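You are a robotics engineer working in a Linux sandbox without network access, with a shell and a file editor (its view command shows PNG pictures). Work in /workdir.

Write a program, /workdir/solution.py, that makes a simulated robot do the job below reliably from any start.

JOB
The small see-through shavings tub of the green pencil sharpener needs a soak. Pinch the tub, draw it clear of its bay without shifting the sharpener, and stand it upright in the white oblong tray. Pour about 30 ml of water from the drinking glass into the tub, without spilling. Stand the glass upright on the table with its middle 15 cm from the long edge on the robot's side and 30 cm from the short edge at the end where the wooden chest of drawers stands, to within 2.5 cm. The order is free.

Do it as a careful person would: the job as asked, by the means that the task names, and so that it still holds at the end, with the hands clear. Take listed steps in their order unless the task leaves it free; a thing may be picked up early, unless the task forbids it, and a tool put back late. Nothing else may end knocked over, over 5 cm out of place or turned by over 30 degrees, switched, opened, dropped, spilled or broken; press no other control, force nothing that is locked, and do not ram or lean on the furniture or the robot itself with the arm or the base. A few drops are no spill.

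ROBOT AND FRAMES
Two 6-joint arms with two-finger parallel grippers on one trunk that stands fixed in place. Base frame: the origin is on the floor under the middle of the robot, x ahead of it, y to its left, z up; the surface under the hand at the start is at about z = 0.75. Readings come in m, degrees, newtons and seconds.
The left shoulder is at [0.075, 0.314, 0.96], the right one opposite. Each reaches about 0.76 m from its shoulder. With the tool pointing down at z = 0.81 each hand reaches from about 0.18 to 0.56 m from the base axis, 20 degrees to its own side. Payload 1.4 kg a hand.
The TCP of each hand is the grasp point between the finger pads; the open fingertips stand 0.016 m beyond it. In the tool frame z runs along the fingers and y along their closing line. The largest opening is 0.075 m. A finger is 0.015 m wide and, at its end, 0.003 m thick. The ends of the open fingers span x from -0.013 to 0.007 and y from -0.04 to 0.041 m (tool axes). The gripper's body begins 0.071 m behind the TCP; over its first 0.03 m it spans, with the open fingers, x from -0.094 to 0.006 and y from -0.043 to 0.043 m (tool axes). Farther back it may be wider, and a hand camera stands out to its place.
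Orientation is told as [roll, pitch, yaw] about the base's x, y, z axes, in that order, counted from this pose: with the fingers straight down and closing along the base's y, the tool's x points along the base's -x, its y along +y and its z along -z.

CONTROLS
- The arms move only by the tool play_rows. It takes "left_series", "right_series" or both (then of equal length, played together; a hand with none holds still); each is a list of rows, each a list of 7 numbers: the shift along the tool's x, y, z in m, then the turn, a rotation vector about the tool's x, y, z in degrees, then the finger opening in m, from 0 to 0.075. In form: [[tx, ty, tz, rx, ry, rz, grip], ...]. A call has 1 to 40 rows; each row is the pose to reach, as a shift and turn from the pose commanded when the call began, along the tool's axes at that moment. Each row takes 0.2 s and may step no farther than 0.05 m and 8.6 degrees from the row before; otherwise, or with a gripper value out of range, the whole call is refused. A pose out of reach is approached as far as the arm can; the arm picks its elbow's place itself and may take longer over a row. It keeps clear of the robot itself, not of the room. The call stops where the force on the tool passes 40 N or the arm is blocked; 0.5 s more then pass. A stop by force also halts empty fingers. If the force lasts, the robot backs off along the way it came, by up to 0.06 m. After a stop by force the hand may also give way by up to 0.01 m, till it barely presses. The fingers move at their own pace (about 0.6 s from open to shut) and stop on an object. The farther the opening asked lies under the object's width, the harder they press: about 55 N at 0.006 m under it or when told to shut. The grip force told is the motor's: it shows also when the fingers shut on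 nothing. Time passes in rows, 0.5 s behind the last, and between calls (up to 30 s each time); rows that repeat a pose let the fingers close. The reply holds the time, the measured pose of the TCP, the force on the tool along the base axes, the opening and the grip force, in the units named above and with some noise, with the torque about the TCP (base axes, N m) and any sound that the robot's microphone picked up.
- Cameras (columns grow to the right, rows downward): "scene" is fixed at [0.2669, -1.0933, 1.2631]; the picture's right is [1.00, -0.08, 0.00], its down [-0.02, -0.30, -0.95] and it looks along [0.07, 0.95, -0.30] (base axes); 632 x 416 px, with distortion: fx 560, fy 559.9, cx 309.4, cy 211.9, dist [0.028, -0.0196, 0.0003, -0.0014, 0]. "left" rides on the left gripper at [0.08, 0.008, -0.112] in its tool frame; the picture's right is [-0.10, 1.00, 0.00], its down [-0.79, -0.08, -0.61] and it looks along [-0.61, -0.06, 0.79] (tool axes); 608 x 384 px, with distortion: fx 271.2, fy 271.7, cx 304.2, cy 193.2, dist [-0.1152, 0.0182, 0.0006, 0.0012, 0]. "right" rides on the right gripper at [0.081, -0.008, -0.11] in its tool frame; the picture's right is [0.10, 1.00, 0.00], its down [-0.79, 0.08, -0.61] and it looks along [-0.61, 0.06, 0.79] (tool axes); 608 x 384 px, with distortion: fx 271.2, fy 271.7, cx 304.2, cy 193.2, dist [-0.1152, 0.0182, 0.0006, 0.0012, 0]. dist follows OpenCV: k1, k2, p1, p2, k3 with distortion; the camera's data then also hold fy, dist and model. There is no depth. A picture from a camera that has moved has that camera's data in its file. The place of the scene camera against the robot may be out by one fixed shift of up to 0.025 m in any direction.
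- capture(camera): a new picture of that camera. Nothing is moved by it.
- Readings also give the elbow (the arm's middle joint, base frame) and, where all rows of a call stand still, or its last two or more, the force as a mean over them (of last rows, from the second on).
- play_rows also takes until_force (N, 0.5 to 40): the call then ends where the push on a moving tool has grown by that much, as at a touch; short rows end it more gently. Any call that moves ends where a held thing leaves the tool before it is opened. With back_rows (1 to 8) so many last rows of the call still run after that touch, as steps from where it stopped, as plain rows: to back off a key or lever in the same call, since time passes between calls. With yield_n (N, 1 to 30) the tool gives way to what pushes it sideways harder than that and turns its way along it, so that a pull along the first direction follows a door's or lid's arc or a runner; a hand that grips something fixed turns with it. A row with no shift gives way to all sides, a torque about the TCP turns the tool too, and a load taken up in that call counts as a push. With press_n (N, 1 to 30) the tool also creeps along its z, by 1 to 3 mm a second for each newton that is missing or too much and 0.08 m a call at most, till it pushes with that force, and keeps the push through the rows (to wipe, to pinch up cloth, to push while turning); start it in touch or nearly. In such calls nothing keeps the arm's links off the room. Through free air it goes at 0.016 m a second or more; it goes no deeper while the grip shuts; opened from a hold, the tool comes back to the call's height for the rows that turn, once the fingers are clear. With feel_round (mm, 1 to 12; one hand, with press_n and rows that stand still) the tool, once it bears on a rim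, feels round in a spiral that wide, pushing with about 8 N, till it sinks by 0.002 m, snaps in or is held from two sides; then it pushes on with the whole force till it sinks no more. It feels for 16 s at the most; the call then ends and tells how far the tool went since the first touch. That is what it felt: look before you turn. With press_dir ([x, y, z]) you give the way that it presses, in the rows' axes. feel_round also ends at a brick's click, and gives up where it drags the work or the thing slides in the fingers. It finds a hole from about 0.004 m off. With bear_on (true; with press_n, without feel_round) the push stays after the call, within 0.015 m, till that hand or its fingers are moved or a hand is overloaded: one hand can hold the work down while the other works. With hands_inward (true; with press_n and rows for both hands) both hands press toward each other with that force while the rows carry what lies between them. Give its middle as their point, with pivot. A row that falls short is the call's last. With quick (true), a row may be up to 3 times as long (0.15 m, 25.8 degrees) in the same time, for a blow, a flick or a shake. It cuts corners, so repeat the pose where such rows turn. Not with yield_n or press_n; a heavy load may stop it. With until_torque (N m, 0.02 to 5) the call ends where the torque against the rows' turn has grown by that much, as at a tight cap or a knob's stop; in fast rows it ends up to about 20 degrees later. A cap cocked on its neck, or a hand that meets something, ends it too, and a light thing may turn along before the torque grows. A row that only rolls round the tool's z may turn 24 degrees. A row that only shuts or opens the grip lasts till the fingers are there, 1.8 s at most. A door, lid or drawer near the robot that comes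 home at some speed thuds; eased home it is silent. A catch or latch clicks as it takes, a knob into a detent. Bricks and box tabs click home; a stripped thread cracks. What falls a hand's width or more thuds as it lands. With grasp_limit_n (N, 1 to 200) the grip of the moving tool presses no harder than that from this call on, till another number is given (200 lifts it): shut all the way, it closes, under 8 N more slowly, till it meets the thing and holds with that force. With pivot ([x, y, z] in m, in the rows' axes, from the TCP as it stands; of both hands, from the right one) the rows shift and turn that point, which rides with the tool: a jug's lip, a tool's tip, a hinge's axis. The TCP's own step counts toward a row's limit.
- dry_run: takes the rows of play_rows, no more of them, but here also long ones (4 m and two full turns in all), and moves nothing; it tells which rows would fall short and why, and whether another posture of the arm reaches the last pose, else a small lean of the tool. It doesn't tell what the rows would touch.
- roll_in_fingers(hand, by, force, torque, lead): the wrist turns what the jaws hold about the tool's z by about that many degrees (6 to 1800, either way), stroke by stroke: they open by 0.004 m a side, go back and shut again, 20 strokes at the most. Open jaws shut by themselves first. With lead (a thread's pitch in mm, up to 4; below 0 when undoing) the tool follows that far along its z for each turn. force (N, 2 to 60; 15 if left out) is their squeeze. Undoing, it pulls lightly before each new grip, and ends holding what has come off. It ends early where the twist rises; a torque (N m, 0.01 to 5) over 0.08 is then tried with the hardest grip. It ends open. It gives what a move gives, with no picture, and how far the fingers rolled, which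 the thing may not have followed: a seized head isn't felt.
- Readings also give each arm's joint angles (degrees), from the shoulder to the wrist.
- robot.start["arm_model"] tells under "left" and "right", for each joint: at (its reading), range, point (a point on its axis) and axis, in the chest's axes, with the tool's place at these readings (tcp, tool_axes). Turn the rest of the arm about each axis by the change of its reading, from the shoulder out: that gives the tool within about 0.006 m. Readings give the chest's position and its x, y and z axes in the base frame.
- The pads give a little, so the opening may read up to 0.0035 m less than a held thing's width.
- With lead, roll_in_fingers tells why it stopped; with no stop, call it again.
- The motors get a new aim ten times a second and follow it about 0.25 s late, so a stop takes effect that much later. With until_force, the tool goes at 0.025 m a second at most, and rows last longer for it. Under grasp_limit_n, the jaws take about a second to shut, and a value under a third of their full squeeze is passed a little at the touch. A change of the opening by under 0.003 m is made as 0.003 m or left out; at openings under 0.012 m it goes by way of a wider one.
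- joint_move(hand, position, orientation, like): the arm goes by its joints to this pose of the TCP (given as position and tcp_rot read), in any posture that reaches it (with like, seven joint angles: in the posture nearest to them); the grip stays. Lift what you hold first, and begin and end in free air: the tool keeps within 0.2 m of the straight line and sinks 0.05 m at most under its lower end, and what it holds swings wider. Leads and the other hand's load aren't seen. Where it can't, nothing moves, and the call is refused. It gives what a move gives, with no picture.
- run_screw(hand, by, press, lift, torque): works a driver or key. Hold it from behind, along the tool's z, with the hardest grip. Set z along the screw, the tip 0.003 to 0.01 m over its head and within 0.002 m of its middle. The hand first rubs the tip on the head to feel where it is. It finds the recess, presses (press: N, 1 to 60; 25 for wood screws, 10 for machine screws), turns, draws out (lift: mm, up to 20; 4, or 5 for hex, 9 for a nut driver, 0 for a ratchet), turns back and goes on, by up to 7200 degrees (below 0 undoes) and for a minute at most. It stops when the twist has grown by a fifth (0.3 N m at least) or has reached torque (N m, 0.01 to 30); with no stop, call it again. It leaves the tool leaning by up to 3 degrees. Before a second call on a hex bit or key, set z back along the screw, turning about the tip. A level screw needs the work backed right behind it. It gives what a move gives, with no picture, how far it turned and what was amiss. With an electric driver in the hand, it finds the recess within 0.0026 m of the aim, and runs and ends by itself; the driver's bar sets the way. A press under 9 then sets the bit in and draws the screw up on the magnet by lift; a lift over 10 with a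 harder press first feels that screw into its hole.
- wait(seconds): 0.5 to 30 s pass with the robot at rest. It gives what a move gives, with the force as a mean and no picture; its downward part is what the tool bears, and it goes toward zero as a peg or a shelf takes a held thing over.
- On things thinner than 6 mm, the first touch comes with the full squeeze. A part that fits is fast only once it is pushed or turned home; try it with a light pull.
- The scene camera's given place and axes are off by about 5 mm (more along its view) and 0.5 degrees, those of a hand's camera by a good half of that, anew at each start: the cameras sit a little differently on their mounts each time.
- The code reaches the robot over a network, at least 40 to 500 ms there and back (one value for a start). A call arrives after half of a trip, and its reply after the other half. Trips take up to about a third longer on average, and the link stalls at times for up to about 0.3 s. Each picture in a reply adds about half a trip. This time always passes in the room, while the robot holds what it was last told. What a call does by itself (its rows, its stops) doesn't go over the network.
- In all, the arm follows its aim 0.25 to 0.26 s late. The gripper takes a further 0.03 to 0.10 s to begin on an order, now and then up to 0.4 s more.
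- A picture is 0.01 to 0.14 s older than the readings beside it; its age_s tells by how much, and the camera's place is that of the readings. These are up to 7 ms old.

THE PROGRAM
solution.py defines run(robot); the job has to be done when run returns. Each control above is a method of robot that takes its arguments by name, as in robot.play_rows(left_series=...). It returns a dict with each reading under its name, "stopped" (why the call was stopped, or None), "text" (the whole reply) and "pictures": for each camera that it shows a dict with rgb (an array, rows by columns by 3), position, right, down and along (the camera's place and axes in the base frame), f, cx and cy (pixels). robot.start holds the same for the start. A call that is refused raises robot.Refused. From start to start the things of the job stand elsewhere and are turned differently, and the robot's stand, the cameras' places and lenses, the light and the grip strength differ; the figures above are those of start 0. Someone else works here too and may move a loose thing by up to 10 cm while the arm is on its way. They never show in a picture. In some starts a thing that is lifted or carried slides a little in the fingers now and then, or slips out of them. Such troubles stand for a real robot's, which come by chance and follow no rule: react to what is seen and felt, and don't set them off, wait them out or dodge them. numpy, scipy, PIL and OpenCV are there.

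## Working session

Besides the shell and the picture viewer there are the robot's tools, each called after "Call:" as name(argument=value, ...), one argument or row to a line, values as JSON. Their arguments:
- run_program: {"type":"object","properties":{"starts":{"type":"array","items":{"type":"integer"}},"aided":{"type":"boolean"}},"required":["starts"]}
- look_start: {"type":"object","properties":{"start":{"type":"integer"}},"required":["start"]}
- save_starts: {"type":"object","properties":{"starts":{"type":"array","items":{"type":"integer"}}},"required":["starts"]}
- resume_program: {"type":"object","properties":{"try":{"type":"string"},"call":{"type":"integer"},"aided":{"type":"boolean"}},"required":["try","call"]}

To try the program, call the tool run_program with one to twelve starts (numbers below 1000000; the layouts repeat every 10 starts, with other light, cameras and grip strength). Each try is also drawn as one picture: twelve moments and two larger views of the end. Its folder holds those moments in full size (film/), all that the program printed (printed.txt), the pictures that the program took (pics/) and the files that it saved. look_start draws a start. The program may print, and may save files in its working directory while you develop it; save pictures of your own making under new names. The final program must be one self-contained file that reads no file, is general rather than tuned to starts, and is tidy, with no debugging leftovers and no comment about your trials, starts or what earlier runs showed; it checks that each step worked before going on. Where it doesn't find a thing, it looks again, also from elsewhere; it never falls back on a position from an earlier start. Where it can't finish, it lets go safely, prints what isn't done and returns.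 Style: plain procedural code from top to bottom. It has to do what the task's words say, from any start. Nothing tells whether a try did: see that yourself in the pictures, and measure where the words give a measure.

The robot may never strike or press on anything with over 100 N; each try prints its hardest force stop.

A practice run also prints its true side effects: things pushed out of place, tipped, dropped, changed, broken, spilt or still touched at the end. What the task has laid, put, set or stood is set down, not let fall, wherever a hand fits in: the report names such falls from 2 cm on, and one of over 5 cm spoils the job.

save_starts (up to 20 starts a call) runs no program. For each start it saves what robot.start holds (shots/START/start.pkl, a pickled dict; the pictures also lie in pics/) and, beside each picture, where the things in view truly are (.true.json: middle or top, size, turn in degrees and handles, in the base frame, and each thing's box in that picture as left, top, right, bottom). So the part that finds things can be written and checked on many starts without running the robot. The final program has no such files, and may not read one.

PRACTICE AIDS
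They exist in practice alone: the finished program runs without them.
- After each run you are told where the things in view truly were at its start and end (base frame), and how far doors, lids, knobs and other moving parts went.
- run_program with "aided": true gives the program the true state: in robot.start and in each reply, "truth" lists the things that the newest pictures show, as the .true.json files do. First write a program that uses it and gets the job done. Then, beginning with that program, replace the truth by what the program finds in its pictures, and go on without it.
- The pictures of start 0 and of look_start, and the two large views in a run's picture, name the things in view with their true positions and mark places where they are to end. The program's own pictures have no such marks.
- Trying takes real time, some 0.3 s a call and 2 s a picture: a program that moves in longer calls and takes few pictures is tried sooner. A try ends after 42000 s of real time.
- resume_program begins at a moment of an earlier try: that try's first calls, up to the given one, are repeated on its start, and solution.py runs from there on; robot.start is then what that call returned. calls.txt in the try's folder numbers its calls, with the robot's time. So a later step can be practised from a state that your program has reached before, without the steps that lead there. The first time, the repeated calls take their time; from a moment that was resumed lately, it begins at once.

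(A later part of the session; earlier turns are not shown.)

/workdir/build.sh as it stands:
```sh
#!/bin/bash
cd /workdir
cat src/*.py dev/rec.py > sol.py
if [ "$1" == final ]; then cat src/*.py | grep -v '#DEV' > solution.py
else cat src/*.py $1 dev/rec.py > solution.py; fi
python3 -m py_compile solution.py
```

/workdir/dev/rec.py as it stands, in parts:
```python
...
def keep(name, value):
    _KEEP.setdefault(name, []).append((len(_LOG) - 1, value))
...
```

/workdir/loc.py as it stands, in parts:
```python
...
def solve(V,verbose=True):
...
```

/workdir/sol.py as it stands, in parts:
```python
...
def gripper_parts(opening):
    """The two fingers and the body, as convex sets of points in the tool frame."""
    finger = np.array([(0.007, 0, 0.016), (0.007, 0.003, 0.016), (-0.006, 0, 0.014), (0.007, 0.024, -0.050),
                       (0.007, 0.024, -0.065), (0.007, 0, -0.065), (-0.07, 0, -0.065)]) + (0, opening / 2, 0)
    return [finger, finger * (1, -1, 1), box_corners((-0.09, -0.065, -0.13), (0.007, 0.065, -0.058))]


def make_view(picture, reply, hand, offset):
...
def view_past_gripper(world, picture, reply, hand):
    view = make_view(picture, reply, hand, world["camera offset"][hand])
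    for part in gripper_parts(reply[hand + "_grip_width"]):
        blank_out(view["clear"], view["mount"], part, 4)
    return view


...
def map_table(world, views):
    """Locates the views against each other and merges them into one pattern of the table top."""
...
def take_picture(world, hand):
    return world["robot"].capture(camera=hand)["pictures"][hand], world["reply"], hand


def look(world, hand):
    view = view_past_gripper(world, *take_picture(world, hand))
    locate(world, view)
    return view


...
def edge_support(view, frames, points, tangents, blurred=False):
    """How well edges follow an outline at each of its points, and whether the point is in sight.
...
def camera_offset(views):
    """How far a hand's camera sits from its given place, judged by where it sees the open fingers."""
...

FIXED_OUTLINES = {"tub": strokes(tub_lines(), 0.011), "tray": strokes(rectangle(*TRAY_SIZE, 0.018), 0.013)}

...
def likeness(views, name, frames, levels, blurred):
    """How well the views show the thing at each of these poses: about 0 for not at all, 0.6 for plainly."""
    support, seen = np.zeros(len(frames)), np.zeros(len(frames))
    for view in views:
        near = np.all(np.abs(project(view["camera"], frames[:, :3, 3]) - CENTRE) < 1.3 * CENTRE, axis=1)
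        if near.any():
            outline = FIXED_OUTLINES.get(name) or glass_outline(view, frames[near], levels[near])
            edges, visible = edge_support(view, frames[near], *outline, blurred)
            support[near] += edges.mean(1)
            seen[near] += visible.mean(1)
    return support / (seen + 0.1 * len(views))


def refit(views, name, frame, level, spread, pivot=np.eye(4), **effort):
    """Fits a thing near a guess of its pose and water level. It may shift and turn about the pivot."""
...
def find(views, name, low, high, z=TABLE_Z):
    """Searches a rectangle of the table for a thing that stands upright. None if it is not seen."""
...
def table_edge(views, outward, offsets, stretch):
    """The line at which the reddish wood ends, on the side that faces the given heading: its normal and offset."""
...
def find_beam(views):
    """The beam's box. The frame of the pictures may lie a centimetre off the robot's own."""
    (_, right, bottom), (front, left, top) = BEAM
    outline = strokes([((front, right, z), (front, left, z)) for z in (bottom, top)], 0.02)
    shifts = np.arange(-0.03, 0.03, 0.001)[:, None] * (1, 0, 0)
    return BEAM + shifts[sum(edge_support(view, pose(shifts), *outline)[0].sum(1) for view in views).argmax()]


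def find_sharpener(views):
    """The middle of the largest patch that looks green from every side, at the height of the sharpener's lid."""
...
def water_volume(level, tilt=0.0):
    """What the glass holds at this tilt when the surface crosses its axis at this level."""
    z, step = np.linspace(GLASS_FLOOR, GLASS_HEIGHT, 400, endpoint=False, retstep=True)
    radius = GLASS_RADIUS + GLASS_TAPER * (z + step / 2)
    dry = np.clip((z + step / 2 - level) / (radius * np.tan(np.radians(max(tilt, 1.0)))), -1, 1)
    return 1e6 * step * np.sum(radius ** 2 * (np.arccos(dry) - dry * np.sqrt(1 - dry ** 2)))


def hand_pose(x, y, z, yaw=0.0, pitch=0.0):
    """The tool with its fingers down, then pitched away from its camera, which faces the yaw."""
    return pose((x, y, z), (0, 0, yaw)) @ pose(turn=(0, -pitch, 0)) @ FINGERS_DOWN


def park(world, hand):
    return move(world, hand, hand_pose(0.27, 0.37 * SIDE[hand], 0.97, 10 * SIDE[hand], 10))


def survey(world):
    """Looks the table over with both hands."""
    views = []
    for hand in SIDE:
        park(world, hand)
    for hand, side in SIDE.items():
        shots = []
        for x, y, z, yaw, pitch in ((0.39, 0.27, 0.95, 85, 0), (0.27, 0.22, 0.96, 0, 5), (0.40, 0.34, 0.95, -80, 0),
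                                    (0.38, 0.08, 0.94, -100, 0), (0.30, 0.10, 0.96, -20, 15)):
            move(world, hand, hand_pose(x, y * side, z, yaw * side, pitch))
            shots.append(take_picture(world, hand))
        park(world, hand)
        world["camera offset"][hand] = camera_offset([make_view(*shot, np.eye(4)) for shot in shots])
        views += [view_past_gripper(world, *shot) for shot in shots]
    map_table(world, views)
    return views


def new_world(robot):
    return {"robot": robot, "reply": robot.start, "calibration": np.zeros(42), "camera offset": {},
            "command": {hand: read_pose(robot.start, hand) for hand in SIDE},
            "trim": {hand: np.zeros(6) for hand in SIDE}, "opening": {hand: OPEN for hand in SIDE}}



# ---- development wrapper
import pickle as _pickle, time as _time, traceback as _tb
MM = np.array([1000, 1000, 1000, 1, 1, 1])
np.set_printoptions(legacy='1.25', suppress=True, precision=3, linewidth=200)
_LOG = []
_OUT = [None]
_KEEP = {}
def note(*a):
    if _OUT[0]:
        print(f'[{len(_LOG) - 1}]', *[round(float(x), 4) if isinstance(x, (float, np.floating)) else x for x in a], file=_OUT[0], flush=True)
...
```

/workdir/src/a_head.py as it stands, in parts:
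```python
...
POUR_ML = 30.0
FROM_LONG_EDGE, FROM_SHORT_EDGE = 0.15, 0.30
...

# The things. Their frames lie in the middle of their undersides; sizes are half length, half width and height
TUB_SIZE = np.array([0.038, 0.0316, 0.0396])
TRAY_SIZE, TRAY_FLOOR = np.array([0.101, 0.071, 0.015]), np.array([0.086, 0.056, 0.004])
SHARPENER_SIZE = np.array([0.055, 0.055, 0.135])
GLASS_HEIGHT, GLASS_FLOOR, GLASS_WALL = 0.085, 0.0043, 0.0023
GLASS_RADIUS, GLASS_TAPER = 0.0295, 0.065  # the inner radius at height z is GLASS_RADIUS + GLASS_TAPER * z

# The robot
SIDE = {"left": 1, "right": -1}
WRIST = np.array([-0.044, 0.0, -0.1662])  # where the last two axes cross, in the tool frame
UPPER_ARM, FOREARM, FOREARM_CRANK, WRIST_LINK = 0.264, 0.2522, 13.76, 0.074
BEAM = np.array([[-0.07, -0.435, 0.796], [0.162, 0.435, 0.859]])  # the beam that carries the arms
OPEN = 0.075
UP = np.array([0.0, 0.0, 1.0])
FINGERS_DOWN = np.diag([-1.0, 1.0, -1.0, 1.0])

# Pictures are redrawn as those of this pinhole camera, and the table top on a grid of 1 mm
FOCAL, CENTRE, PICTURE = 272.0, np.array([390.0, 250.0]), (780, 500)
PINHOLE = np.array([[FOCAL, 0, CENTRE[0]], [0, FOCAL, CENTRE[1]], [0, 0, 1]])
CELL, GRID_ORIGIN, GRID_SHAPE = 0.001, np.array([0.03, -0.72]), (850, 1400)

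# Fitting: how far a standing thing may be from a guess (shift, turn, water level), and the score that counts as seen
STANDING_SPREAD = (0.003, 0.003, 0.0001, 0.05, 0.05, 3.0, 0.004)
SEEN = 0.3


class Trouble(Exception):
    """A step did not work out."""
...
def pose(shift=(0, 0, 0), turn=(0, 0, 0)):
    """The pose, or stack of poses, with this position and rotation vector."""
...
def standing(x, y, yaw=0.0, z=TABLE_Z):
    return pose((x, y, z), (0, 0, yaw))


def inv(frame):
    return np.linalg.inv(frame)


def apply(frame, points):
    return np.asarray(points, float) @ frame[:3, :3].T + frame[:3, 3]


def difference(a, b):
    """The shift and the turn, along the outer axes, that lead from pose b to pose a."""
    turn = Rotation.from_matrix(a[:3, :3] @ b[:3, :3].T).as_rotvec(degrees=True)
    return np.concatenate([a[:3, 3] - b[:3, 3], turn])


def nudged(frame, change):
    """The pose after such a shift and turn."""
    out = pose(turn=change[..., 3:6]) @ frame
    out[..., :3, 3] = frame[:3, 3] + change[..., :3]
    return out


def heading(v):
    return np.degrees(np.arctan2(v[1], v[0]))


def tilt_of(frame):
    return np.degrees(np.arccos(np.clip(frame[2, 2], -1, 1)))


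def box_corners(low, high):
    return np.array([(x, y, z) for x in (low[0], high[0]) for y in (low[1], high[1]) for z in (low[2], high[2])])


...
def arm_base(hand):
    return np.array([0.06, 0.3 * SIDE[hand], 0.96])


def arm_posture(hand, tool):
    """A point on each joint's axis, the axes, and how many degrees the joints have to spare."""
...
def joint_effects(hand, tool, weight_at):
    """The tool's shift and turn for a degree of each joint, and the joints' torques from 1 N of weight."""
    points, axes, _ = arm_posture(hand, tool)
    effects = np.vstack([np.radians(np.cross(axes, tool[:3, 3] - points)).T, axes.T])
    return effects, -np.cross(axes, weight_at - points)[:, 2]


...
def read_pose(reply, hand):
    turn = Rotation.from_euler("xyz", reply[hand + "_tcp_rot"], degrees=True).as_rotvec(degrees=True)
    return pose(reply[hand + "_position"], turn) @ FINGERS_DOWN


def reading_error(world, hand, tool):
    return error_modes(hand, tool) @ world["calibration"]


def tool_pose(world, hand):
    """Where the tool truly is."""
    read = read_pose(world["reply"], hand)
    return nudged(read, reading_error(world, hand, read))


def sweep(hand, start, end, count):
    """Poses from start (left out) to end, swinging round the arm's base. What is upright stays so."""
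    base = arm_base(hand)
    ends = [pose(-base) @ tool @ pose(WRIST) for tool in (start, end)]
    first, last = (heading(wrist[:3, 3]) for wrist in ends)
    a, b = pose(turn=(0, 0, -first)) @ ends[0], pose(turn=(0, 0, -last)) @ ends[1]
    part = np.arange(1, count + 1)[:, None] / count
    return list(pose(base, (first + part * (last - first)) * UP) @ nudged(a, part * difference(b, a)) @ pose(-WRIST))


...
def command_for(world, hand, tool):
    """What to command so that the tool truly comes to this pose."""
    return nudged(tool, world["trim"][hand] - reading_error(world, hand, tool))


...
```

```bash
cd /workdir
python3 - <<'E'
import re
p='/workdir/src/a_head.py'; s=open(p).read()
a=s.index('# The things. Their frames'); b=s.index('# Pictures are redrawn')
s=s[:a]+'''# The things. Their frames lie in the middle of their undersides; sizes are half length, half width and height
SIZES = {"tub": np.array([0.038, 0.0316, 0.0396]), "tray": np.array([0.101, 0.071, 0.015]),
         "glass": np.array([0.037, 0.037, 0.085]), "sharpener": np.array([0.055, 0.055, 0.135]),
         "beam": np.array([0.116, 0.435, 0.063]), "trunk": np.array([0.05, 0.36, 0.7])}
TRAY_FLOOR = np.array([0.086, 0.056, 0.004])
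GLASS_HEIGHT, GLASS_FLOOR, GLASS_WALL = 0.085, 0.0043, 0.0023
GLASS_RADIUS, GLASS_TAPER = 0.0295, 0.065  # the inner radius at height z is GLASS_RADIUS + GLASS_TAPER * z
GLASS_MOUTH = GLASS_RADIUS + GLASS_TAPER * GLASS_HEIGHT
EMPTY_WEIGHT = {"tub": 0.2, "glass": 1.5}  # N

# The robot
SIDE = {"left": 1, "right": -1}
WRIST = np.array([-0.044, 0.0, -0.1662])  # where the last two axes cross, in the tool frame
UPPER_ARM, FOREARM, FOREARM_CRANK, WRIST_LINK = 0.264, 0.2522, 13.76, 0.074
JOINT_LAG = np.array([0.2, 0.55, 0.5, 0.35, 0.3, 0.3])  # how far friction holds each joint back
JOINT_GIVE = np.array([0.72, 0.72, 0.72, 5.7, 5.7, 5.7])  # degrees per N m
BEAM = np.array([[-0.07, -0.435, 0.796], [0.162, 0.435, 0.859]])  # the beam that carries the arms
OPEN, AJAR = 0.075, 0.036
UP = np.array([0.0, 0.0, 1.0])
FINGERS_DOWN = np.diag([-1.0, 1.0, -1.0, 1.0])

'''+s[b:]
a=s.index('def sweep(')
s=s[:a]+'''def hand_pose(x, y, z, yaw=0.0, pitch=0.0):
    """The tool with its fingers down, then pitched away from its camera, which faces the yaw."""
    return pose((x, y, z), (0, 0, yaw)) @ pose(turn=(0, -pitch, 0)) @ FINGERS_DOWN


def sweep(hand, start, end, count):
    """Poses from start (left out) to end, swinging round the arm's base. What is upright stays so."""
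    ends = []
    for tool in (start, end):
        wrist = apply(tool, WRIST) - arm_base(hand)
        bearing = heading(wrist)
        yaw = bearing + (heading(tool[:3, 1]) - bearing + 90) % 360 - 180
        ends.append(np.array([np.hypot(*wrist[:2]), 0, wrist[2], bearing, yaw]))
    first, last = (pose(turn=-yaw * UP) @ pose(-tool[:3, 3]) @ tool for (*_, yaw), tool in zip(ends, (start, end)))
    part = np.arange(1, count + 1)[:, None] / count
    reach, bearing, yaw = np.split(ends[0] + part * (ends[1] - ends[0]), [3, 4], axis=1)
    wrists = pose(arm_base(hand), bearing * UP) @ pose(reach, (yaw - bearing) * UP)
    return list(wrists @ nudged(first, part * difference(last, first)) @ pose(-WRIST))


def aim_for(world, hand, tool):
    """What the joints must aim at for the tool to be truly at this pose, with what it holds."""
    change = world["trim"][hand] - reading_error(world, hand, tool)
    held = world["held"]
    if held and held["hand"] == hand:
        effects, torques = joint_effects(hand, tool, apply(tool @ held["grip"], 0.035 * UP))
        change -= effects @ (held["weight"] * torques * JOINT_GIVE)
    return nudged(tool, change)


def play(world, hand, aims, **options):
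    """Takes the joints through these aims, one a row, leading each joint by as much as it lags."""
    for first in range(0, len(aims), 40):
        back, rows = inv(world["command"][hand]), []
        for aim in aims[first:first + 40]:
            effects, _ = joint_effects(hand, aim, aim[:3, 3])
            turns = np.linalg.lstsq(effects, difference(aim, world["aim"][hand]), rcond=1e-5)[0]
            world["lead"][hand] = np.clip(world["lead"][hand] + 3 * turns, -JOINT_LAG, JOINT_LAG)
            world["aim"][hand], world["command"][hand] = aim, nudged(aim, effects @ world["lead"][hand])
            rows.append(difference(back @ world["command"][hand], np.eye(4)).tolist() + [world["opening"][hand]])
        reply = world["reply"] = world["robot"].play_rows(**{hand + "_series": rows}, **options)
        if reply["stopped"] or "out of reach" in reply["text"]:
            take_up_reading(world, hand)
            raise Trouble(f"the {hand} arm was stopped ({reply['stopped'] or 'out of reach'})")


def take_up_reading(world, hand):
    """Goes on from where the arm reads to be."""
    world["aim"][hand] = world["command"][hand] = read_pose(world["reply"], hand)
    world["lead"][hand], world["trim"][hand] = np.zeros(6), np.zeros(6)


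def move(world, hand, *tools, pace=1.0, **options):
    """Moves the tool through these true poses."""
    aims = [world["aim"][hand]]
    for tool in tools:
        goal = aim_for(world, hand, tool)
        rough = [aims[-1]] + sweep(hand, aims[-1], goal, 6)
        steps = np.array([difference(b, a) for a, b in zip(rough, rough[1:])])
        longest = np.linalg.norm(steps.reshape(-1, 2, 3), axis=2) / (0.03, 6.0)
        aims += sweep(hand, aims[-1], goal, int(6 * longest.max() / pace) + 1)
    play(world, hand, aims[1:] + aims[-1:], **options)
    note("move", hand, len(aims), world["reply"]["t"], (difference(tool_pose(world, hand), tools[-1]) * MM).round(1), world["reply"][hand + "_contact_force"], world["reply"][hand + "_grip_width"])  #DEV


def settle(world, hand, tool, pace=0.3):
    """Moves to a true pose nearby and corrects what is left over."""
    for _ in range(4):
        move(world, hand, tool, pace=pace)
        miss = difference(tool, tool_pose(world, hand))
        if np.linalg.norm(miss / ([0.0025] * 3 + [1.0] * 3)) < 1:
            return
        if np.linalg.norm(miss[:3]) > 0.02:
            raise Trouble(f"something holds the {hand} arm back")
        world["trim"][hand] += 0.7 * miss
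'''
open(p,'w').write(s)

p='/workdir/src/d_things.py'; s=open(p).read()
s=s.replace('TUB_SIZE','SIZES["tub"]').replace('*TRAY_SIZE','*SIZES["tray"]')
s=s.replace("return support / (seen + 0.1 * len(views))","return support / (seen + 0.15 + 0.08 * len(views))")
s=s.replace('''    """The beam's box. The frame''','''    """The beam's place. The frame''').replace('''    return BEAM + shifts[sum(edge_support(view, pose(shifts), *outline)[0].sum(1) for view in views).argmax()]
''','''    shift = shifts[sum(edge_support(view, pose(shifts), *outline)[0].sum(1) for view in views).argmax()]
    return {"pose": pose(shift + (front - SIZES["beam"][0], 0, bottom))}
''')
open(p,'w').write(s)
E
git init -q 2>/dev/null; git mv 2>/dev/null; rm src/e_job.py
cat > src/e_plan.py <<'E'


# ---------------------------------------------------------------- planning

def filled(corners):
    """Points about a centimetre apart all over a convex body."""
    a, b = np.triu_indices(len(corners))
    points = np.linspace(corners[a], corners[b], 9).reshape(-1, 3)
    return points[np.unique(np.round(points / 0.012), axis=0, return_index=True)[1]]


HAND_POINTS = np.vstack([filled(part) for part in gripper_parts(AJAR) + [
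    box_corners((-0.08, -0.036, -0.2), (-0.008, 0.036, -0.13)), box_corners((0.064, -0.026, -0.134), (0.102, 0.026, -0.098))]])
BODY_POINTS = {"tub": filled(box_corners(SIZES["tub"] * (-1, -1, 0), SIZES["tub"])),
               "glass": np.array([apply(standing(0, 0, yaw, z), (GLASS_RADIUS + GLASS_TAPER * z + GLASS_WALL, 0, 0))
                                  for yaw in range(0, 360, 20) for z in np.linspace(0, GLASS_HEIGHT, 5)])}
BACKED_OFF = pose((0, 0, -0.065))


def room(world, points, ignored=()):
    """How far these points keep from the things on the table and from the robot's stand."""
    gaps = []
    for name, thing in world["things"].items():
        if name not in ignored:
            half = SIZES[name] * (1, 1, 0.5)
            beyond = np.abs(apply(inv(thing["pose"]), points) - half * UP) - half
            gaps.append(np.linalg.norm(beyond.clip(0), axis=1).min())
    return min(gaps)


def strain(world, hand, tools, points, ignored):
    """How awkward these poses are, for the joints and for the points that ride with the tool. Infinite if impossible."""
    spare = min(arm_posture(hand, tool)[2] for tool in tools)
    gap = room(world, np.vstack([apply(tool, points) for tool in tools]), ignored) - 0.003 if spare > 1 else 0
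    return 10 / spare + 0.01 / gap if gap > 0 else np.inf


def grips(name):
    """Ways to pinch a thing's wall on its -x side, each as the thing's pose in the tool frame and a demerit."""
    if name == "tub":
        wall, best_pitch = pose((0.001 - SIZES["tub"][0], 0, SIZES["tub"][2] - 0.008)), 15
    else:
        wall, best_pitch = pose((-GLASS_MOUTH, 0, GLASS_HEIGHT - 0.009), (0, -np.degrees(GLASS_TAPER), 0)), 25
    return [(inv(wall @ hand_pose(0, 0, 0, yaw, pitch)), ((pitch - best_pitch) / 30) ** 2)
            for yaw in (-90, 90) for pitch in (5, 15, 25, 35, 45)]


def pouring_pose(world, yaw, tilt):
    """The glass, tilted toward the yaw, with its lip a little short of the tub's middle and its wall clear of the rim."""
    mouth = pose(apply(world["things"]["tub"]["pose"], SIZES["tub"] * UP), yaw * UP)
    lip = pose((-0.010, 0, 0.014 + GLASS_HEIGHT * np.cos(np.radians(tilt)) ** 2), (0, tilt, 0))
    return mouth @ lip @ pose((-GLASS_MOUTH, 0, -GLASS_HEIGHT))


def best_pouring_yaw(world, hand, grip):
    """The strain of the easiest direction to pour in, and that direction."""
    steepest = pouring_tilt(water_volume(world["things"]["glass"]["level"]), POUR_ML - world["poured"]) + 2
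    points = np.vstack([HAND_POINTS, apply(grip, BODY_POINTS["glass"])])
    return min((strain(world, hand, [pouring_pose(world, yaw, tilt) @ inv(grip) for tilt in (0, 40, steepest)],
                       points, ("glass", "tub")), yaw) for yaw in range(0, 360, 10))


def best_stand(world, hand, name, grip, stands):
    """The strain of the easiest of these poses to take a thing from or to leave it at, and that pose."""
    options = [(strain(world, hand, [stand @ inv(grip), stand @ inv(grip) @ BACKED_OFF], HAND_POINTS, (name, "tray"))
                + demerit, stand) for stand, demerit in stands]
    return min(options, key=lambda option: option[0])


def as_it_stands(name, frame):
    """The poses that look alike, each with no demerit."""
    return [(frame @ pose(turn=yaw * UP), 0) for yaw in range(0, 360, 180 if name == "tub" else 10)]


def tray_margin(world, tub):
    """How far the tub's corners keep inside the tray's floor."""
    corners = apply(inv(world["things"]["tray"]["pose"]) @ tub, box_corners(SIZES["tub"] * (-1, -1, 0), SIZES["tub"] * (1, 1, 0)))
    return (TRAY_FLOOR - np.abs(corners))[:, :2].min()


def stands_in_tray(world):
    """Poses for the tub in the tray. Those near its middle and with room for the glass are better."""
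    tubs = [world["things"]["tray"]["pose"] @ standing(x, 0, yaw, TRAY_FLOOR[2])
            for x in (0, -0.02, 0.02, -0.035, 0.035) for yaw in range(0, 360, 15)]
    tray = world["things"]["tray"]["pose"][:3, 3]
    return [(tub, 0.003 / tray_margin(world, tub) + 6 * np.linalg.norm(tub[:3, 3] - tray)
             + 30 * max(0, 0.08 - room(world, apply(tub, [0.06 * UP]), ("tub", "tray", "glass"))))
            for tub in tubs if tray_margin(world, tub) > 0.008]


def best_grasp(world, name, onward):
    """The hand, the grip and the thing's pose for it that are easiest now and for what follows, onward(hand, grip)."""
    options = []
    for hand in SIDE:
        for grip, demerit in grips(name):
            cost, stand = best_stand(world, hand, name, grip, as_it_stands(name, world["things"][name]["pose"]))
            if cost < np.inf:
                options.append((demerit + cost + onward(hand, grip), hand, grip, stand))
    cost, *grasp = min(options, key=lambda option: option[0], default=[np.inf])
    if cost == np.inf:
        raise Trouble(f"no hand can take the {name} as it stands")
    note("grasp", name, cost, grasp[0], "pitch", round(tilt_of(grasp[1] @ FINGERS_DOWN)), "yaw", round(heading(grasp[2][:3, 0])))  #DEV
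    return grasp


def route(world, hand, start, goal):
    """Waypoints to the goal, as low as the things in between allow."""
    held, points, ignored = world["held"], HAND_POINTS, ()
    if held and held["hand"] == hand:
        points, ignored = np.vstack([points, apply(held["grip"], BODY_POINTS[held["name"]])]), (held["name"],)
    for height in min(start[2, 3], goal[2, 3]) + np.arange(0, 0.22, 0.01):
        first, last = (pose(max(0, height - tool[2, 3]) * UP) @ tool for tool in (start, goal))
        way = [first] + sweep(hand, first, last, 25)
        if (room(world, np.vstack([apply(tool, points) for tool in way]), ignored) > 0.016
                and min(arm_posture(hand, tool)[2] for tool in way) >= min(0, arm_posture(hand, start)[2])):
            return [first, last, goal]
    raise Trouble(f"the {hand} arm has no free way")


# ---------------------------------------------------------------- how water leaves the glass

def brim_level(tilt):
    """Where the water's surface crosses the glass's axis when it just reaches the lip."""
    return GLASS_HEIGHT - GLASS_MOUTH * np.tan(np.radians(tilt))


def onset_tilt(volume):
    return brentq(lambda tilt: water_volume(brim_level(tilt), tilt) - volume, 0, 89)


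def tipping(first, steepest):
    """The tilts of one pour, a row each. It is brisk, since a trickle clings to the glass and runs down outside."""
    return np.concatenate([np.linspace(first, steepest, 6)[1:], [steepest] * 6, np.linspace(steepest, first, 5)[1:]])


def pouring_tilt(volume, wanted):
    return onset_tilt(volume) + 14
E
cat > dev/t8.py <<'E'
from ds import *
import sol,time,json
sol._OUT[0]=sys.stdout
LAY=[((.46,.256,-5),(.366,.006,1),(.456,-.266),(.4,-.3)),((.512,.259,44),(.452,-.111,-34),(.491,-.364),(.45,-.35)),((.339,.271,-41),(.28,.03,-90),(.199,-.134),(.25,-.25)),
((.371,.195,-64),(.278,.025,-84),(.315,-.155),(.3,-.25)),((.524,.264,170),(.416,-.072,57),(.471,-.346),(.45,-.35)),((.388,.326,-108),(.275,.076,172),(.374,-.233),(.3,-.25)),
((.477,.237,-129),(.406,-.127,-79),(.43,-.313),(.4,-.4)),((.515,.395,-108),(.33,-.026,-54),(.276,-.24),(.35,-.3)),((.445,.233,-56),(.428,-.1,-9),(.443,-.315),(.45,-.35)),((.368,.125,4),(.207,-.161,1),(.295,-.316),(.25,-.35))]
def mk(tub,tray,gl,c):
    return {'things':{'tub':{'pose':standing(*tub)},'tray':{'pose':standing(*tray)},'glass':{'pose':standing(*gl),'level':.038},'sharpener':{'pose':standing(c[0]+.22,c[1]+.55)},
      'beam':{'pose':standing(.046,0,0,.796)},'trunk':{'pose':standing(.06,0,0,.859)}},'poured':0,'held':None,'goal':standing(c[0]+.03,c[1]+.46)}
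def info(w,h,t,ig): return 'head %4d spare %3d room %3d'%((heading(t[:3,1])+90)%360-180,arm_posture(h,t)[2],1000*room(w,apply(t,HAND_POINTS),ig))
if __name__=='__main__':
  print(len(HAND_POINTS))
  for k,l in enumerate(LAY):
    w=mk(*l); t0=time.time(); print('layout',k)
    try:
        h,g,s=best_grasp(w,'tub',lambda h,g:best_stand(w,h,'tub',g,stands_in_tray(w))[0])
        c,e=best_stand(w,h,'tub',g,stands_in_tray(w)); print('   tub',info(w,h,s@inv(g),('tub','tray')),'|',info(w,h,e@inv(g),('tub','tray')),(inv(w['things']['tray']['pose'])@e)[:2,3])
        w['things']['tub']['pose']=e
        h,g,s=best_grasp(w,'glass',lambda h,g:best_pouring_yaw(w,h,g)[0]+min(5,best_stand(w,h,'glass',g,as_it_stands('glass',w['goal']))[0]))
        c,y=best_pouring_yaw(w,h,g); c2,e=best_stand(w,h,'glass',g,as_it_stands('glass',w['goal']))
        print('   glass',info(w,h,s@inv(g),('glass',)),'| pour',y,[info(w,h,pouring_pose(w,y,t)@inv(g),('glass',)) for t in (0,72)],'|',info(w,h,e@inv(g),('glass',)),round(time.time()-t0,1))
    except Trouble as x: print('   ',x)
E
./build.sh && cd dev && python3 t8.py
```

```text
533
layout 0
[-1] grasp tub 0.9791 left pitch 15 yaw -5
   tub head  -94 spare  29 room  74 | head  -88 spare  57 room 101 [ 0. -0.]
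[-1] grasp glass 1.5161 right pitch 35 yaw 130
   glass head   40 spare  53 room 180 | pour 150 ['head   60 spare  60 room  75', 'head   60 spare  30 room  41'] | head   10 spare  37 room  51 0.7
layout 1
[-1] grasp tub 1.2331 left pitch 25 yaw 44
   tub head  -46 spare  60 room  43 | head -109 spare  36 room 159 [-0.02 -0.  ]
[-1] grasp glass 1.4695 right pitch 35 yaw 110
   glass head   20 spare  56 room 155 | pour 140 ['head   50 spare  57 room  76', 'head   50 spare  28 room  41'] | head   10 spare  40 room  97 0.6
layout 2
[-1] grasp tub 1.9482 left pitch 25 yaw -41
   tub head   49 spare  16 room  17 | head  -90 spare  45 room  82 [0. 0.]
[-1] grasp glass 2.4542 right pitch 35 yaw -150
   glass head  120 spare  28 room  35 | pour 220 ['head  130 spare  15 room  74', 'head  130 spare  12 room  25'] | head   60 spare  51 room  52 0.8
layout 3
[-1] grasp tub 1.1331 left pitch 15 yaw -64
   tub head   26 spare  34 room  34 | head  -84 spare  53 room  76 [-0. -0.]
[-1] grasp glass 2.1153 right pitch 35 yaw 180
   glass head   90 spare  41 room  89 | pour 220 ['head  130 spare  16 room  74', 'head  130 spare  10 room  24'] | head   40 spare  45 room  55 1.1
layout 4
[-1] grasp tub 0.997 left pitch 15 yaw -10
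   tub head   80 spare  34 room  63 | head  -33 spare  35 room 151 [0. 0.]
[-1] grasp glass 1.4404 right pitch 35 yaw 120
   glass head   30 spare  52 room 176 | pour 140 ['head   50 spare  59 room  78', 'head   50 spare  30 room  41'] | head   10 spare  40 room  64 0.5
layout 5
[-1] grasp tub 1.9156 left pitch 35 yaw -108
   tub head  -18 spare  25 room  23 | head  -98 spare  34 room  83 [0. 0.]
[-1] grasp glass 1.9543 right pitch 35 yaw 160
   glass head   70 spare  46 room 169 | pour 210 ['head  120 spare  22 room  74', 'head  120 spare  19 room  14'] | head   40 spare  45 room  52 0.6
layout 6
[-1] grasp tub 1.2067 left pitch 25 yaw 51
   tub head  -38 spare  50 room  31 | head  -79 spare  41 room  96 [0. 0.]
[-1] grasp glass 1.3758 right pitch 25 yaw 110
   glass head   20 spare  50 room 108 | pour 140 ['head   50 spare  46 room  75', 'head   50 spare  26 room  44'] | head   20 spare  54 room  48 0.6
layout 7
[-1] grasp tub 1.0296 left pitch 15 yaw -108
   tub head  -18 spare  45 room  41 | head  -54 spare  57 room 102 [ 0. -0.]
[-1] grasp glass 1.6592 right pitch 25 yaw 170
   glass head   80 spare  29 room  84 | pour 160 ['head   70 spare  46 room  75', 'head   70 spare  25 room  44'] | head   20 spare  35 room  76 0.6
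layout 8
[-1] grasp tub 0.9374 left pitch 25 yaw 124
   tub head   34 spare  58 room  65 | head  -98 spare  42 room 124 [ 0. -0.]
[-1] grasp glass 1.5043 right pitch 35 yaw 130
   glass head   40 spare  50 room 150 | pour 130 ['head   40 spare  60 room  74', 'head   40 spare  26 room  42'] | head   10 spare  40 room  90 0.5
layout 9
[-1] grasp tub 3.0943 left pitch 25 yaw 4
   tub head  -85 spare  34 room  20 | head -164 spare  17 room  14 [0.035 0.   ]
[-1] grasp glass 3.5354 right pitch 6 yaw -150
   glass head  -60 spare  38 room  75 | pour 270 ['head    0 spare  33 room  18', 'head    0 spare   7 room  18'] | head  150 spare  33 room  27 0.6
```

```bash
cd /workdir && python3 - <<'E'
p='/workdir/src/e_plan.py'; s=open(p).read()
a=s.index('def pouring_pose'); b=s.index('def best_stand')
s=s[:a]+'''def pouring_pose(world, way, tilt):
    """The glass with its lip a little short of the tub's middle and its wall clear of the tub's rim.

    The way is the direction to pour in and the angle of the lip round the glass.
    """
    mouth = pose(apply(world["things"]["tub"]["pose"], SIZES["tub"] * UP), way[0] * UP)
    lip = pose((-0.010, 0, 0.014 + GLASS_HEIGHT * np.cos(np.radians(tilt)) ** 2), (0, tilt, 0))
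    return mouth @ lip @ standing(-GLASS_MOUTH, 0, way[1], -GLASS_HEIGHT)


def best_way_to_pour(world, hand, grip):
    """The strain of the easiest way to pour, and that way."""
    steepest = pouring_tilt(water_volume(world["things"]["glass"]["level"]), POUR_ML - world["poured"]) + 2
    points = np.vstack([HAND_POINTS, apply(grip, BODY_POINTS["glass"])])
    return min((strain(world, hand, [pouring_pose(world, (yaw, lip), tilt) @ inv(grip) for tilt in (0, 40, steepest)],
                       points, ("glass", "tub")) + abs(lip) / 100, (yaw, lip))
               for yaw in range(0, 360, 10) for lip in (-25, 0, 25))


'''+s[b:]
open(p,'w').write(s)
p='/workdir/dev/t8.py'; s=open(p).read().replace('best_pouring_yaw','best_way_to_pour'); open(p,'w').write(s)
E
cat > src/f_job.py <<'E'


# ---------------------------------------------------------------- looking round

def park(world, hand):
    world["opening"][hand] = OPEN
    travel(world, hand, hand_pose(0.27, 0.37 * SIDE[hand], 0.97, 10 * SIDE[hand], 10))


def survey(world, attempt):
    """Looks the table over with both hands, from other places at each attempt."""
    views = []
    for hand in SIDE:
        park(world, hand)
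    for hand, side in SIDE.items():
        shots, change = [], (0, 1, -1)[attempt % 3]
        for x, y, z, yaw, pitch in ((0.39, 0.27, 0.95, 85, 0), (0.27, 0.22, 0.96, 0, 5), (0.40, 0.34, 0.95, -80, 0),
                                    (0.38, 0.08, 0.94, -100, 0), (0.30, 0.10, 0.96, -20, 15)):
            move(world, hand, hand_pose(x, (y - 0.03 * change) * side, z, (yaw - 10 * change) * side, pitch))
            shots.append(take_picture(world, hand))
        park(world, hand)
        world["camera offset"][hand] = camera_offset([make_view(*shot, np.eye(4)) for shot in shots])
        views += [view_past_gripper(world, *shot) for shot in shots]
    map_table(world, views)
    return views


def find_things(world, views):
    """Finds the glass's goal and all that matters on the table."""
    front_normal, front = table_edge(views, 180, (-0.42, -0.08), (-0.35, 0.6))
    end_normal, end = table_edge(views, 90, (0.25, 0.65), (front - 0.33, front - 0.02))
    world["goal"] = standing(*np.linalg.solve([front_normal, end_normal], [front - FROM_LONG_EDGE, end - FROM_SHORT_EDGE]))
    things = world["things"]
    things["beam"], things["sharpener"] = find_beam(views), find_sharpener(views)
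    for name in ("tray", "glass", "tub"):
        found = find(views, name, (0.02 - front, -0.55), (0.38 - front, end))
        if not found:
            raise Trouble(f"the {name} is not to be seen")
        things[name] = found
    note("goal", world["goal"][:2, 3], "sharpener", things["sharpener"]["pose"][:2, 3])  #DEV


def look_again(world, view, name):
    """Updates the pose of a standing thing from a close view. Tells how far that is from where it was thought to be."""
    thing = world["things"][name]
    place = thing["pose"][:3, 3]
    found = refit([view], name, thing["pose"], thing["level"], STANDING_SPREAD)
    note("again", name, found["score"], difference(found["pose"], thing["pose"]) * MM, found["level"])  #DEV
    if found["score"] < SEEN:
        found = find([view], name, place - 0.12, place + 0.12, place[2])
    if not found:
        raise Trouble(f"the {name} is no longer where it was")
    thing.update(found)
    keep("fit", (name, view["camera"], found))  #DEV
    return np.linalg.norm(thing["pose"][:3, 3] - place)


def check_hold(world):
    """Looks how the held thing lies in the fingers now. Gives the view."""
    held = world["held"]
    name, hand = held["name"], held["hand"]
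    view = look(world, hand)
    tool = nudged(view["read"], view["error"])
    fits = [refit([view], name, tool @ held["grip"], held["level"], np.multiply(size, HELD_SPREAD), inv(held["grip"]))
            for size in (1, 3)]
    found = max(fits, key=lambda fit: fit["score"])
    note("hold", name, [round(f["score"], 2) for f in fits], difference(inv(held["grip"]), inv(found["pose"]) @ tool) * MM, "tilt", tilt_of(found["pose"]), "level", found["level"], "ml", water_volume(found["level"], tilt_of(found["pose"])))  #DEV
    keep("fit", (name, view["camera"], found))  #DEV
    if found["score"] < SEEN:
        raise Trouble(f"the {name} is not in the fingers as it should be")
    held["grip"], held["level"] = inv(tool) @ found["pose"], found["level"]
    return view


# ---------------------------------------------------------------- handling things

def travel(world, hand, goal):
    world["trim"][hand] = np.zeros(6)
    move(world, hand, *route(world, hand, tool_pose(world, hand), goal), pace=0.6 if world["held"] else 1.0)


def set_fingers(world, hand, opening, **options):
    world["opening"][hand] = opening
    play(world, hand, [world["aim"][hand]] * 4, **options)
    return world["reply"][hand + "_grip_width"]


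def pick_up(world, name, onward):
    """Pinches a thing by its wall and draws it up and away from whatever is close by."""
    thing = world["things"][name]
    hand, grip, stand = best_grasp(world, name, onward)
    for _ in range(4):
        thing["pose"], world["opening"][hand] = stand, AJAR
        travel(world, hand, stand @ inv(grip) @ BACKED_OFF)
        if look_again(world, look(world, hand), name) < 0.012 and abs(difference(thing["pose"], stand)[5]) < 15:
            break
        before, (hand, grip, stand) = hand, best_grasp(world, name, onward)
        if hand != before:
            park(world, before)
    else:
        raise Trouble(f"the {name} does not stay in one place")
    stand = thing["pose"]
    settle(world, hand, stand @ inv(grip) @ pose((0, 0, -0.04)))
    move(world, hand, stand @ inv(grip), pace=0.3)
    if look_again(world, look(world, hand), name) > 0.008 or abs(difference(thing["pose"], stand)[5]) > 15:
        raise Trouble(f"the {name} has moved")
    tool = thing["pose"] @ inv(grip)
    settle(world, hand, tool)
    width = set_fingers(world, hand, 0.0, grasp_limit_n=SQUEEZE[name])
    note("width", width)  #DEV
    if not 0.0008 < width < 0.012:
        raise Trouble(f"the fingers missed the wall of the {name}")
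    world["held"] = {"name": name, "hand": hand, "grip": inv(tool_pose(world, hand)) @ thing["pose"], "level": thing["level"],
                     "weight": EMPTY_WEIGHT[name] + 0.0098 * (water_volume(thing["level"]) if name == "glass" else world["poured"])}
    points = apply(tool, np.vstack([HAND_POINTS, apply(grip, BODY_POINTS[name])]))
    draws = [np.zeros(3)] + [apply(pose(turn=yaw * UP), (0.025, 0, 0)) for yaw in range(0, 360, 30)]
    draw = max(draws, key=lambda shift: min(0.03, room(world, points + shift + 0.035 * UP, (name, "tray"))))
    move(world, hand, pose(draw / 2 + 0.008 * UP) @ tool, pose(draw + 0.035 * UP) @ tool, pace=0.3)
    check_hold(world)


def hold_over(world, stand):
    """Carries the held thing to above a pose, and gives the view from there."""
    held = world["held"]
    travel(world, held["hand"], pose(0.02 * UP) @ stand @ inv(held["grip"]))
    return check_hold(world)


def set_down(world, stand):
    """Lowers the held thing till it stands, lets go, backs off and looks at it."""
    held = world["held"]
    name, hand, tool = held["name"], held["hand"], stand @ inv(held["grip"])
    settle(world, hand, pose(0.008 * UP) @ tool)
    move(world, hand, pose(-0.003 * UP) @ tool, pace=0.1)
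    held["weight"] = 0.0
    move(world, hand, pose(-0.003 * UP) @ tool, pace=0.1)
    set_fingers(world, hand, AJAR)
    world["things"][name].update(pose=stand, level=held["level"])
    world["held"] = None
    move(world, hand, tool @ BACKED_OFF, pace=0.4)
    look_again(world, look(world, hand), name)
    park(world, hand)


# ---------------------------------------------------------------- the job

def move_tub(world):
    pick_up(world, "tub", lambda hand, grip: best_stand(world, hand, "tub", grip, stands_in_tray(world))[0])
    held = world["held"]
    for _ in range(4):
        tray = world["things"]["tray"]["pose"]
        cost, stand = best_stand(world, held["hand"], "tub", held["grip"], stands_in_tray(world))
        if cost == np.inf:
            break
        if look_again(world, hold_over(world, stand), "tray") < 0.008:
            return set_down(world, world["things"]["tray"]["pose"] @ inv(tray) @ stand)
    raise Trouble("the tub cannot be brought to the tray")


def pour(world):
    held = world["held"]
    hand = held["hand"]
    cost, way = best_way_to_pour(world, hand, held["grip"])
    before = water_volume(held["level"])
    ready = onset_tilt(before) - 8
    note("pour", cost, way, before, ready)  #DEV

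    def at(tilt):
        return pouring_pose(world, way, tilt) @ inv(held["grip"])

    travel(world, hand, at(0))
    look_again(world, check_hold(world), "tub")
    before = water_volume(held["level"])
    move(world, hand, *map(at, np.linspace(0, ready, 5)[1:]), pace=0.6)
    look_again(world, check_hold(world), "tub")
    settle(world, hand, at(ready))
    play(world, hand, [aim_for(world, hand, at(tilt)) for tilt in tipping(ready, pouring_tilt(before, POUR_ML - world["poured"]))])
    held["level"] -= 0.008
    held["weight"] -= 0.3
    look_again(world, check_hold(world), "tub")
    move(world, hand, *map(at, np.linspace(ready, 0, 5)[1:]), pace=0.6)
    check_hold(world)
    world["poured"] += before - water_volume(held["level"])
    print(f"poured {world['poured']:.1f} ml")


def place_glass(world):
    held = world["held"]
    cost, stand = best_stand(world, held["hand"], "glass", held["grip"], as_it_stands("glass", world["goal"]))
    hold_over(world, stand)
    set_down(world, stand)


def new_world(robot):
    world = {"robot": robot, "reply": robot.start, "calibration": np.zeros(42), "held": None, "poured": 0.0,
             "things": {"trunk": {"pose": pose((0.06, 0, BEAM[1, 2]))}},
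             **{key: {} for key in ("camera offset", "aim", "command", "lead", "trim", "opening")}}
    for hand in SIDE:
        take_up_reading(world, hand)
    return world


def run(robot):
    world = new_world(robot)
    find_things(world, survey(world, 0))
    move_tub(world)
    pick_up(world, "glass", lambda hand, grip: best_way_to_pour(world, hand, grip)[0] + min(
        5, best_stand(world, hand, "glass", grip, as_it_stands("glass", world["goal"]))[0]))
    pour(world)
    place_glass(world)
E
python3 - <<'E'
p='/workdir/src/a_head.py'; s=open(p).read()
s=s.replace('''SEEN = 0.3
''','''HELD_SPREAD = (0.0015, 0.0015, 0.0015, 1.5, 1.5, 1.5, 0.002)
SEEN = 0.28
''').replace('''# N

''','''# N
SQUEEZE = {"tub": 20, "glass": 200}  # N; the glass takes all that the gripper has

''')
open(p,'w').write(s)
E
./build.sh && cd dev && python3 t8.py | grep -A4 -E 'layout (2|3|5|9)' | grep glass
```

```text
[-1] grasp glass 2.3098 right pitch 25 yaw -150
   glass head  120 spare  29 room  35 | pour (130, 25) ['head   65 spare  54 room  74', 'head   91 spare  20 room  33'] | head   50 spare  34 room  43 1.4
[-1] grasp glass 1.9581 right pitch 35 yaw 180
   glass head   90 spare  41 room  89 | pour (120, 25) ['head   55 spare  40 room  75', 'head   81 spare  22 room  28'] | head   40 spare  45 room  55 1.7
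[-1] grasp glass 1.9543 right pitch 35 yaw 160
   glass head   70 spare  46 room 169 | pour (210, 0) ['head  120 spare  22 room  74', 'head  120 spare  19 room  14'] | head   40 spare  45 room  52 1.1
[-1] grasp glass 2.9591 right pitch 15 yaw 150
   glass head   60 spare  35 room  90 | pour (130, 25) ['head   65 spare  38 room  75', 'head   91 spare  18 room   9'] | head   40 spare  47 room  48 0.9
```

Call:
run_program(
  starts=[0],
  aided=true,
)

```text
start 0: the program crashed; ended at 171 s after 62 calls; force stops 0; side effects: water glass is still touched; picture: runs/008_start0/film.png
truly, at the start (base frame, m): shavings tub middle [0.46, 0.256, 0.77], turned -5.0 degrees; palette top [0.366, 0.006, 0.754], turned 1.0 degrees; brush water glass middle [0.456, -0.266, 0.793], turned -18.0 degrees; front table edge top [0.4, -0.3, 0.75], turned -90.0 degrees; palette tray middle [0.366, 0.006, 0.758], turned 1.0 degrees
truly, at the end (base frame, m): shavings tub middle [0.364, 0.003, 0.774], turned 1.0 degrees; palette top [0.366, 0.006, 0.754], turned 1.0 degrees; brush water glass middle [0.344, 0.049, 0.849], turned 46.0 degrees; front table edge top [0.4, -0.3, 0.75], turned -90.0 degrees; palette tray middle [0.366, 0.006, 0.758], turned 1.0 degrees; electric pencil sharpener middle [0.62, 0.25, 0.816], turned -90.0 degrees; 2B drawing pencil middle [0.666, 0.015, 0.754], turned -105.0 degrees; HB drawing pencil middle [0.664, -0.011, 0.754], turned -103.0 degrees; ruler middle [0.72, 0.068, 0.753], turned 1.0 degrees; electric pencil sharpener cord middle [0.701, 0.305, 0.791]
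truly, parts that move: wire clip turns from 0 (shut) to 48 (open) degrees: 0.3 at the start, 0.3 to 0.3 on the way, 0.3 at the end
poured 43.8 ml
Traceback (most recent call last):
  File "solution.py", line 1053, in run
    _inner(_Rec(robot))
    ~~~~~~^^^^^^^^^^^^^
  File "solution.py", line 1015, in run
    place_glass(world)
    ~~~~~~~~~~~^^^^^^^
  File "solution.py", line 995, in place_glass
    hold_over(world, stand)
    ~~~~~~~~~^^^^^^^^^^^^^^
  File "solution.py", line 930, in hold_over
    travel(world, held["hand"], pose(0.02 * UP) @ stand @ inv(held["grip"]))
    ~~~~~~^^^^^^^^^^^^^^^^^^^^^^^^^^^^^^^^^^^^^^^^^^^^^^^^^^^^^^^^^^^^^^^^^^
  File "solution.py", line 884, in travel
    move(world, hand, *route(world, hand, tool_pose(world, hand), goal), pace=0.6 if world["held"] else 1.0)
                       ~~~~~^^^^^^^^^^^^^^^^^^^^^^^^^^^^^^^^^^^^^^^^^^^
  File "solution.py", line 785, in route
    raise Trouble(f"the {hand} arm has no free way")
<run_path>.Trouble: the right arm has no free way
```

```bash
cd /workdir; cut -c1-210 runs/008_start0/say.txt | sed -n '14,200p'
```

```text
[24] move right 14 59.4 [-1.  -0.5  0.1  0.2  0.1 -0.1] [3.2, -0.6, 1.1] 0.0751
[24] map 498 617
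[24] edge [ -0.284 179.959] [0.505] 0.1465
[24] edge [ 0.468 89.686] [0.415] 0.2558
[24] sharpener (157.27464294433594, 92.60845184326172) 88.394
[24] find tray [(0.57, 0), (0.5, 16), (0.3, 273), (0.32, 606), (0.29, 266), (0.32, 591), (0.57, 0), (0.28, 591)] [0.375 0.012 0.75 ] 0.0
[24] find glass [(0.35, 0), (0.16, 545), (0.16, 543), (0.23, 10), (0.16, 568), (0.35, 0), (0.15, 625), (0.35, 0)] [ 0.465 -0.277  0.75 ] 0.0408
[24] find tub [(0.35, 0), (0.24, 17), (0.15, 556), (0.16, 174), (0.16, 145), (0.16, 173), (0.15, 126), (0.14, 537)] [0.47 0.27 0.75] -0.0001
[24] goal [0.434 0.166] sharpener [0.606 0.255]
[24] grasp tub 1.0863 left pitch 15 yaw -4
[25] move left 21 90.0 [-2.1 -0.4  0.   0.   0.  -0.2] [-4.4, 0.4, -0.4] 0.0359
[26] locate left 76 103 [-0.553  2.208  0.15   0.18  -0.156  0.193]
[26] again tub 0.5272 [-0.891 -0.37  -0.007  0.022  0.011 -0.563] 0.0001
[27] move left 4 92.7 [-1.3 -0.6 -1.8 -0.3  0.   0.2] [-1.4, -1.0, 2.5] 0.0359
[28] move left 6 94.9 [-0.5 -1.  -0.3 -0.3  0.2  0. ] [-0.7, 0.1, 1.9] 0.0359
[29] locate left 51 57 [-0.712  1.886  0.255  0.06  -0.124 -0.096]
[29] again tub 0.4663 [ 0.007 -0.219 -0.046  0.011 -0.002  0.55 ] 0.0
[30] move left 2 97.1 [-1.4 -1.2 -1.6 -0.2  0.3 -0.2] [-5.0, 1.5, 0.7] 0.0359
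[31] move left 2 98.4 [ 0.8 -0.1 -1.   0.1 -0.1  0.3] [1.5, 0.0, -1.7] 0.0359
[32] width 0.0024
[33] move left 6 104.8 [-0.3  1.2 -0.6  0.1  0.3  0.3] [-0.3, -0.1, -3.2] 0.0024
[34] locate left 69 84 [-0.649  0.301  0.032 -0.308 -0.149  0.003]
[34] hold tub [0.49, 0.49] [2.266 0.258 1.411 0.611 0.891 0.366] tilt 1.2915 level -0.0004 ml 0.0
[35] move left 19 110.7 [-1.8 -0.  -0.8  0.   0.1 -0.2] [0.1, 0.4, 0.7] 0.0024
[36] locate left 15 28 [ 1.278  0.297 -1.106  0.089 -0.125 -0.261]
[36] hold tub [0.37, 0.4] [ 2.808 -4.363 -4.496 -0.121 -0.32  -0.265] tilt 0.3735 level -0.0003 ml 0.0
[36] again tray 0.5765 [-0.162 -2.177 -0.304 -0.035  0.022 -0.516] -0.0002
[37] move left 2 112.9 [-1.9 -0.4 -1.  -0.2  0.4 -0.4] [-0.4, 1.1, 0.8] 0.0024
[38] move left 2 114.4 [-0.1  1.2 -1.1  0.1  0.   0.2] [-1.9, 1.7, 0.4] 0.0024
[39] move left 5 116.4 [ 0.3  0.6  1.  -0.2 -0.3  0.3] [-0.5, 0.6, 2.4] 0.0024
[40] move left 2 117.8 [-0.   0.2  0.9 -0.1 -0.3  0.2] [-1.6, 1.6, 2.4] 0.0024
[42] move left 7 122.3 [ 1.1  1.1 -0.6  0.1 -0.   0.4] [-0.6, -0.2, -2.4] 0.0365
[43] locate left 52 65 [-0.163  0.489 -0.435  0.475  0.071 -0.182]
[43] again tub 0.4449 [-2.577  5.176 -0.005  0.013  0.018  0.321] -0.0005
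[44] move left 20 128.2 [-2.5  0.4 -2.1 -0.1  0.4  0.1] [0.9, -0.1, 0.4] 0.0751
[44] grasp glass 1.5306 right pitch 35 yaw -120
[45] move right 13 132.3 [ 0.3  0.4 -0.1  0.1  0.1  0.4] [-4.2, -2.0, 0.3] 0.0359
[46] locate right 186 232 [-0.464 -1.446  1.265  0.253  0.418  0.14 ]
[46] again glass 0.4384 [ 0.287 -0.709  0.006  0.006  0.005  0.014] 0.0412
[47] move right 4 135.1 [-1.6 -0.1 -1.5  0.   0.2  0.1] [-2.6, 0.6, 0.2] 0.0359
[48] move right 6 137.2 [ 0.1  0.2  0.3  0.2 -0.1  0.1] [-2.7, -0.1, 0.2] 0.0359
[49] locate right 106 138 [-0.616  1.853  0.495  0.199  0.159  0.3  ]
[49] again glass 0.4347 [ 0.069  0.159  0.002  0.002 -0.007 -0.002] 0.0404
[50] move right 2 139.5 [ 0.3 -0.8 -0.1  0.2  0.1  0. ] [-5.2, -1.2, 0.5] 0.0359
[51] width 0.0054
[52] move right 8 144.2 [-0.3 -1.1 -2.7 -0.1  0.4  0.1] [0.2, 0.5, -4.8] 0.0054
[53] locate right 138 169 [0.044 0.371 0.281 0.379 0.779 0.311]
[53] hold glass [0.5, 0.51] [-0.918  2.438  0.222 -1.605 -0.877  1.383] tilt 3.208 level 0.0406 ml 109.2051
[53] pour 0.6674 (300, 0) 109.193 44.9071
[54] move right 27 151.7 [-0.4  0.4  0.  -0.   0.2  0. ] [0.6, -0.6, -0.2] 0.0054
[55] locate right 33 48 [-0.694 -0.205  0.46  -0.408  0.08  -0.093]
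[55] hold glass [0.45, 0.44] [-1.403  0.198 -0.148 -0.196 -1.148  0.092] tilt 1.5123 level 0.0402 ml 108.0113
[55] again tub 0.394 [  1.924 -14.862   0.013   0.01    0.021   0.364] -0.0002
[56] move right 17 157.3 [-0.6 -0.9 -1.  -0.1  0.1  0. ] [-0.5, 0.2, 0.0] 0.0054
[57] locate right 46 52 [-1.079 -0.412  0.33  -0.309  0.068 -0.006]
[57] hold glass [0.42, 0.43] [-2.33   0.018 -1.855  3.291 -1.26  -0.757] tilt 43.388 level 0.0388 ml 106.5883
[57] again tub 0.4125 [-0.461  0.404  0.01  -0.01   0.007 -0.27 ] -0.0
[58] move right 4 160.2 [ 0.2 -0.4  0.  -0.2  0.  -0.1] [-3.2, -1.7, -2.0] 0.0054
[60] locate right 34 48 [ 1.151 -1.313 -0.022 -0.337  0.135 -0.382]
[60] hold glass [0.38, 0.4] [ 2.667 -2.915  1.741  4.102  2.374 -2.326] tilt 47.6006 level 0.0225 ml 58.8453
[60] again tub 0.3884 [-0.347  0.482  0.001 -0.007 -0.004  0.493] 0.0001
[61] move right 18 169.8 [ 0.5 -0.2  1.4  0.3 -0.3  0.1] [-2.1, -5.3, -2.9] 0.0054
[62] locate right 84 112 [ 0.453 -0.144  0.677 -0.274  0.144 -0.094]
[62] hold glass [0.48, 0.49] [ 2.938 -1.884  1.913  1.681  2.026 -0.396] tilt 2.6783 level 0.0263 ml 64.2179
[62] cpu 34.0825
```

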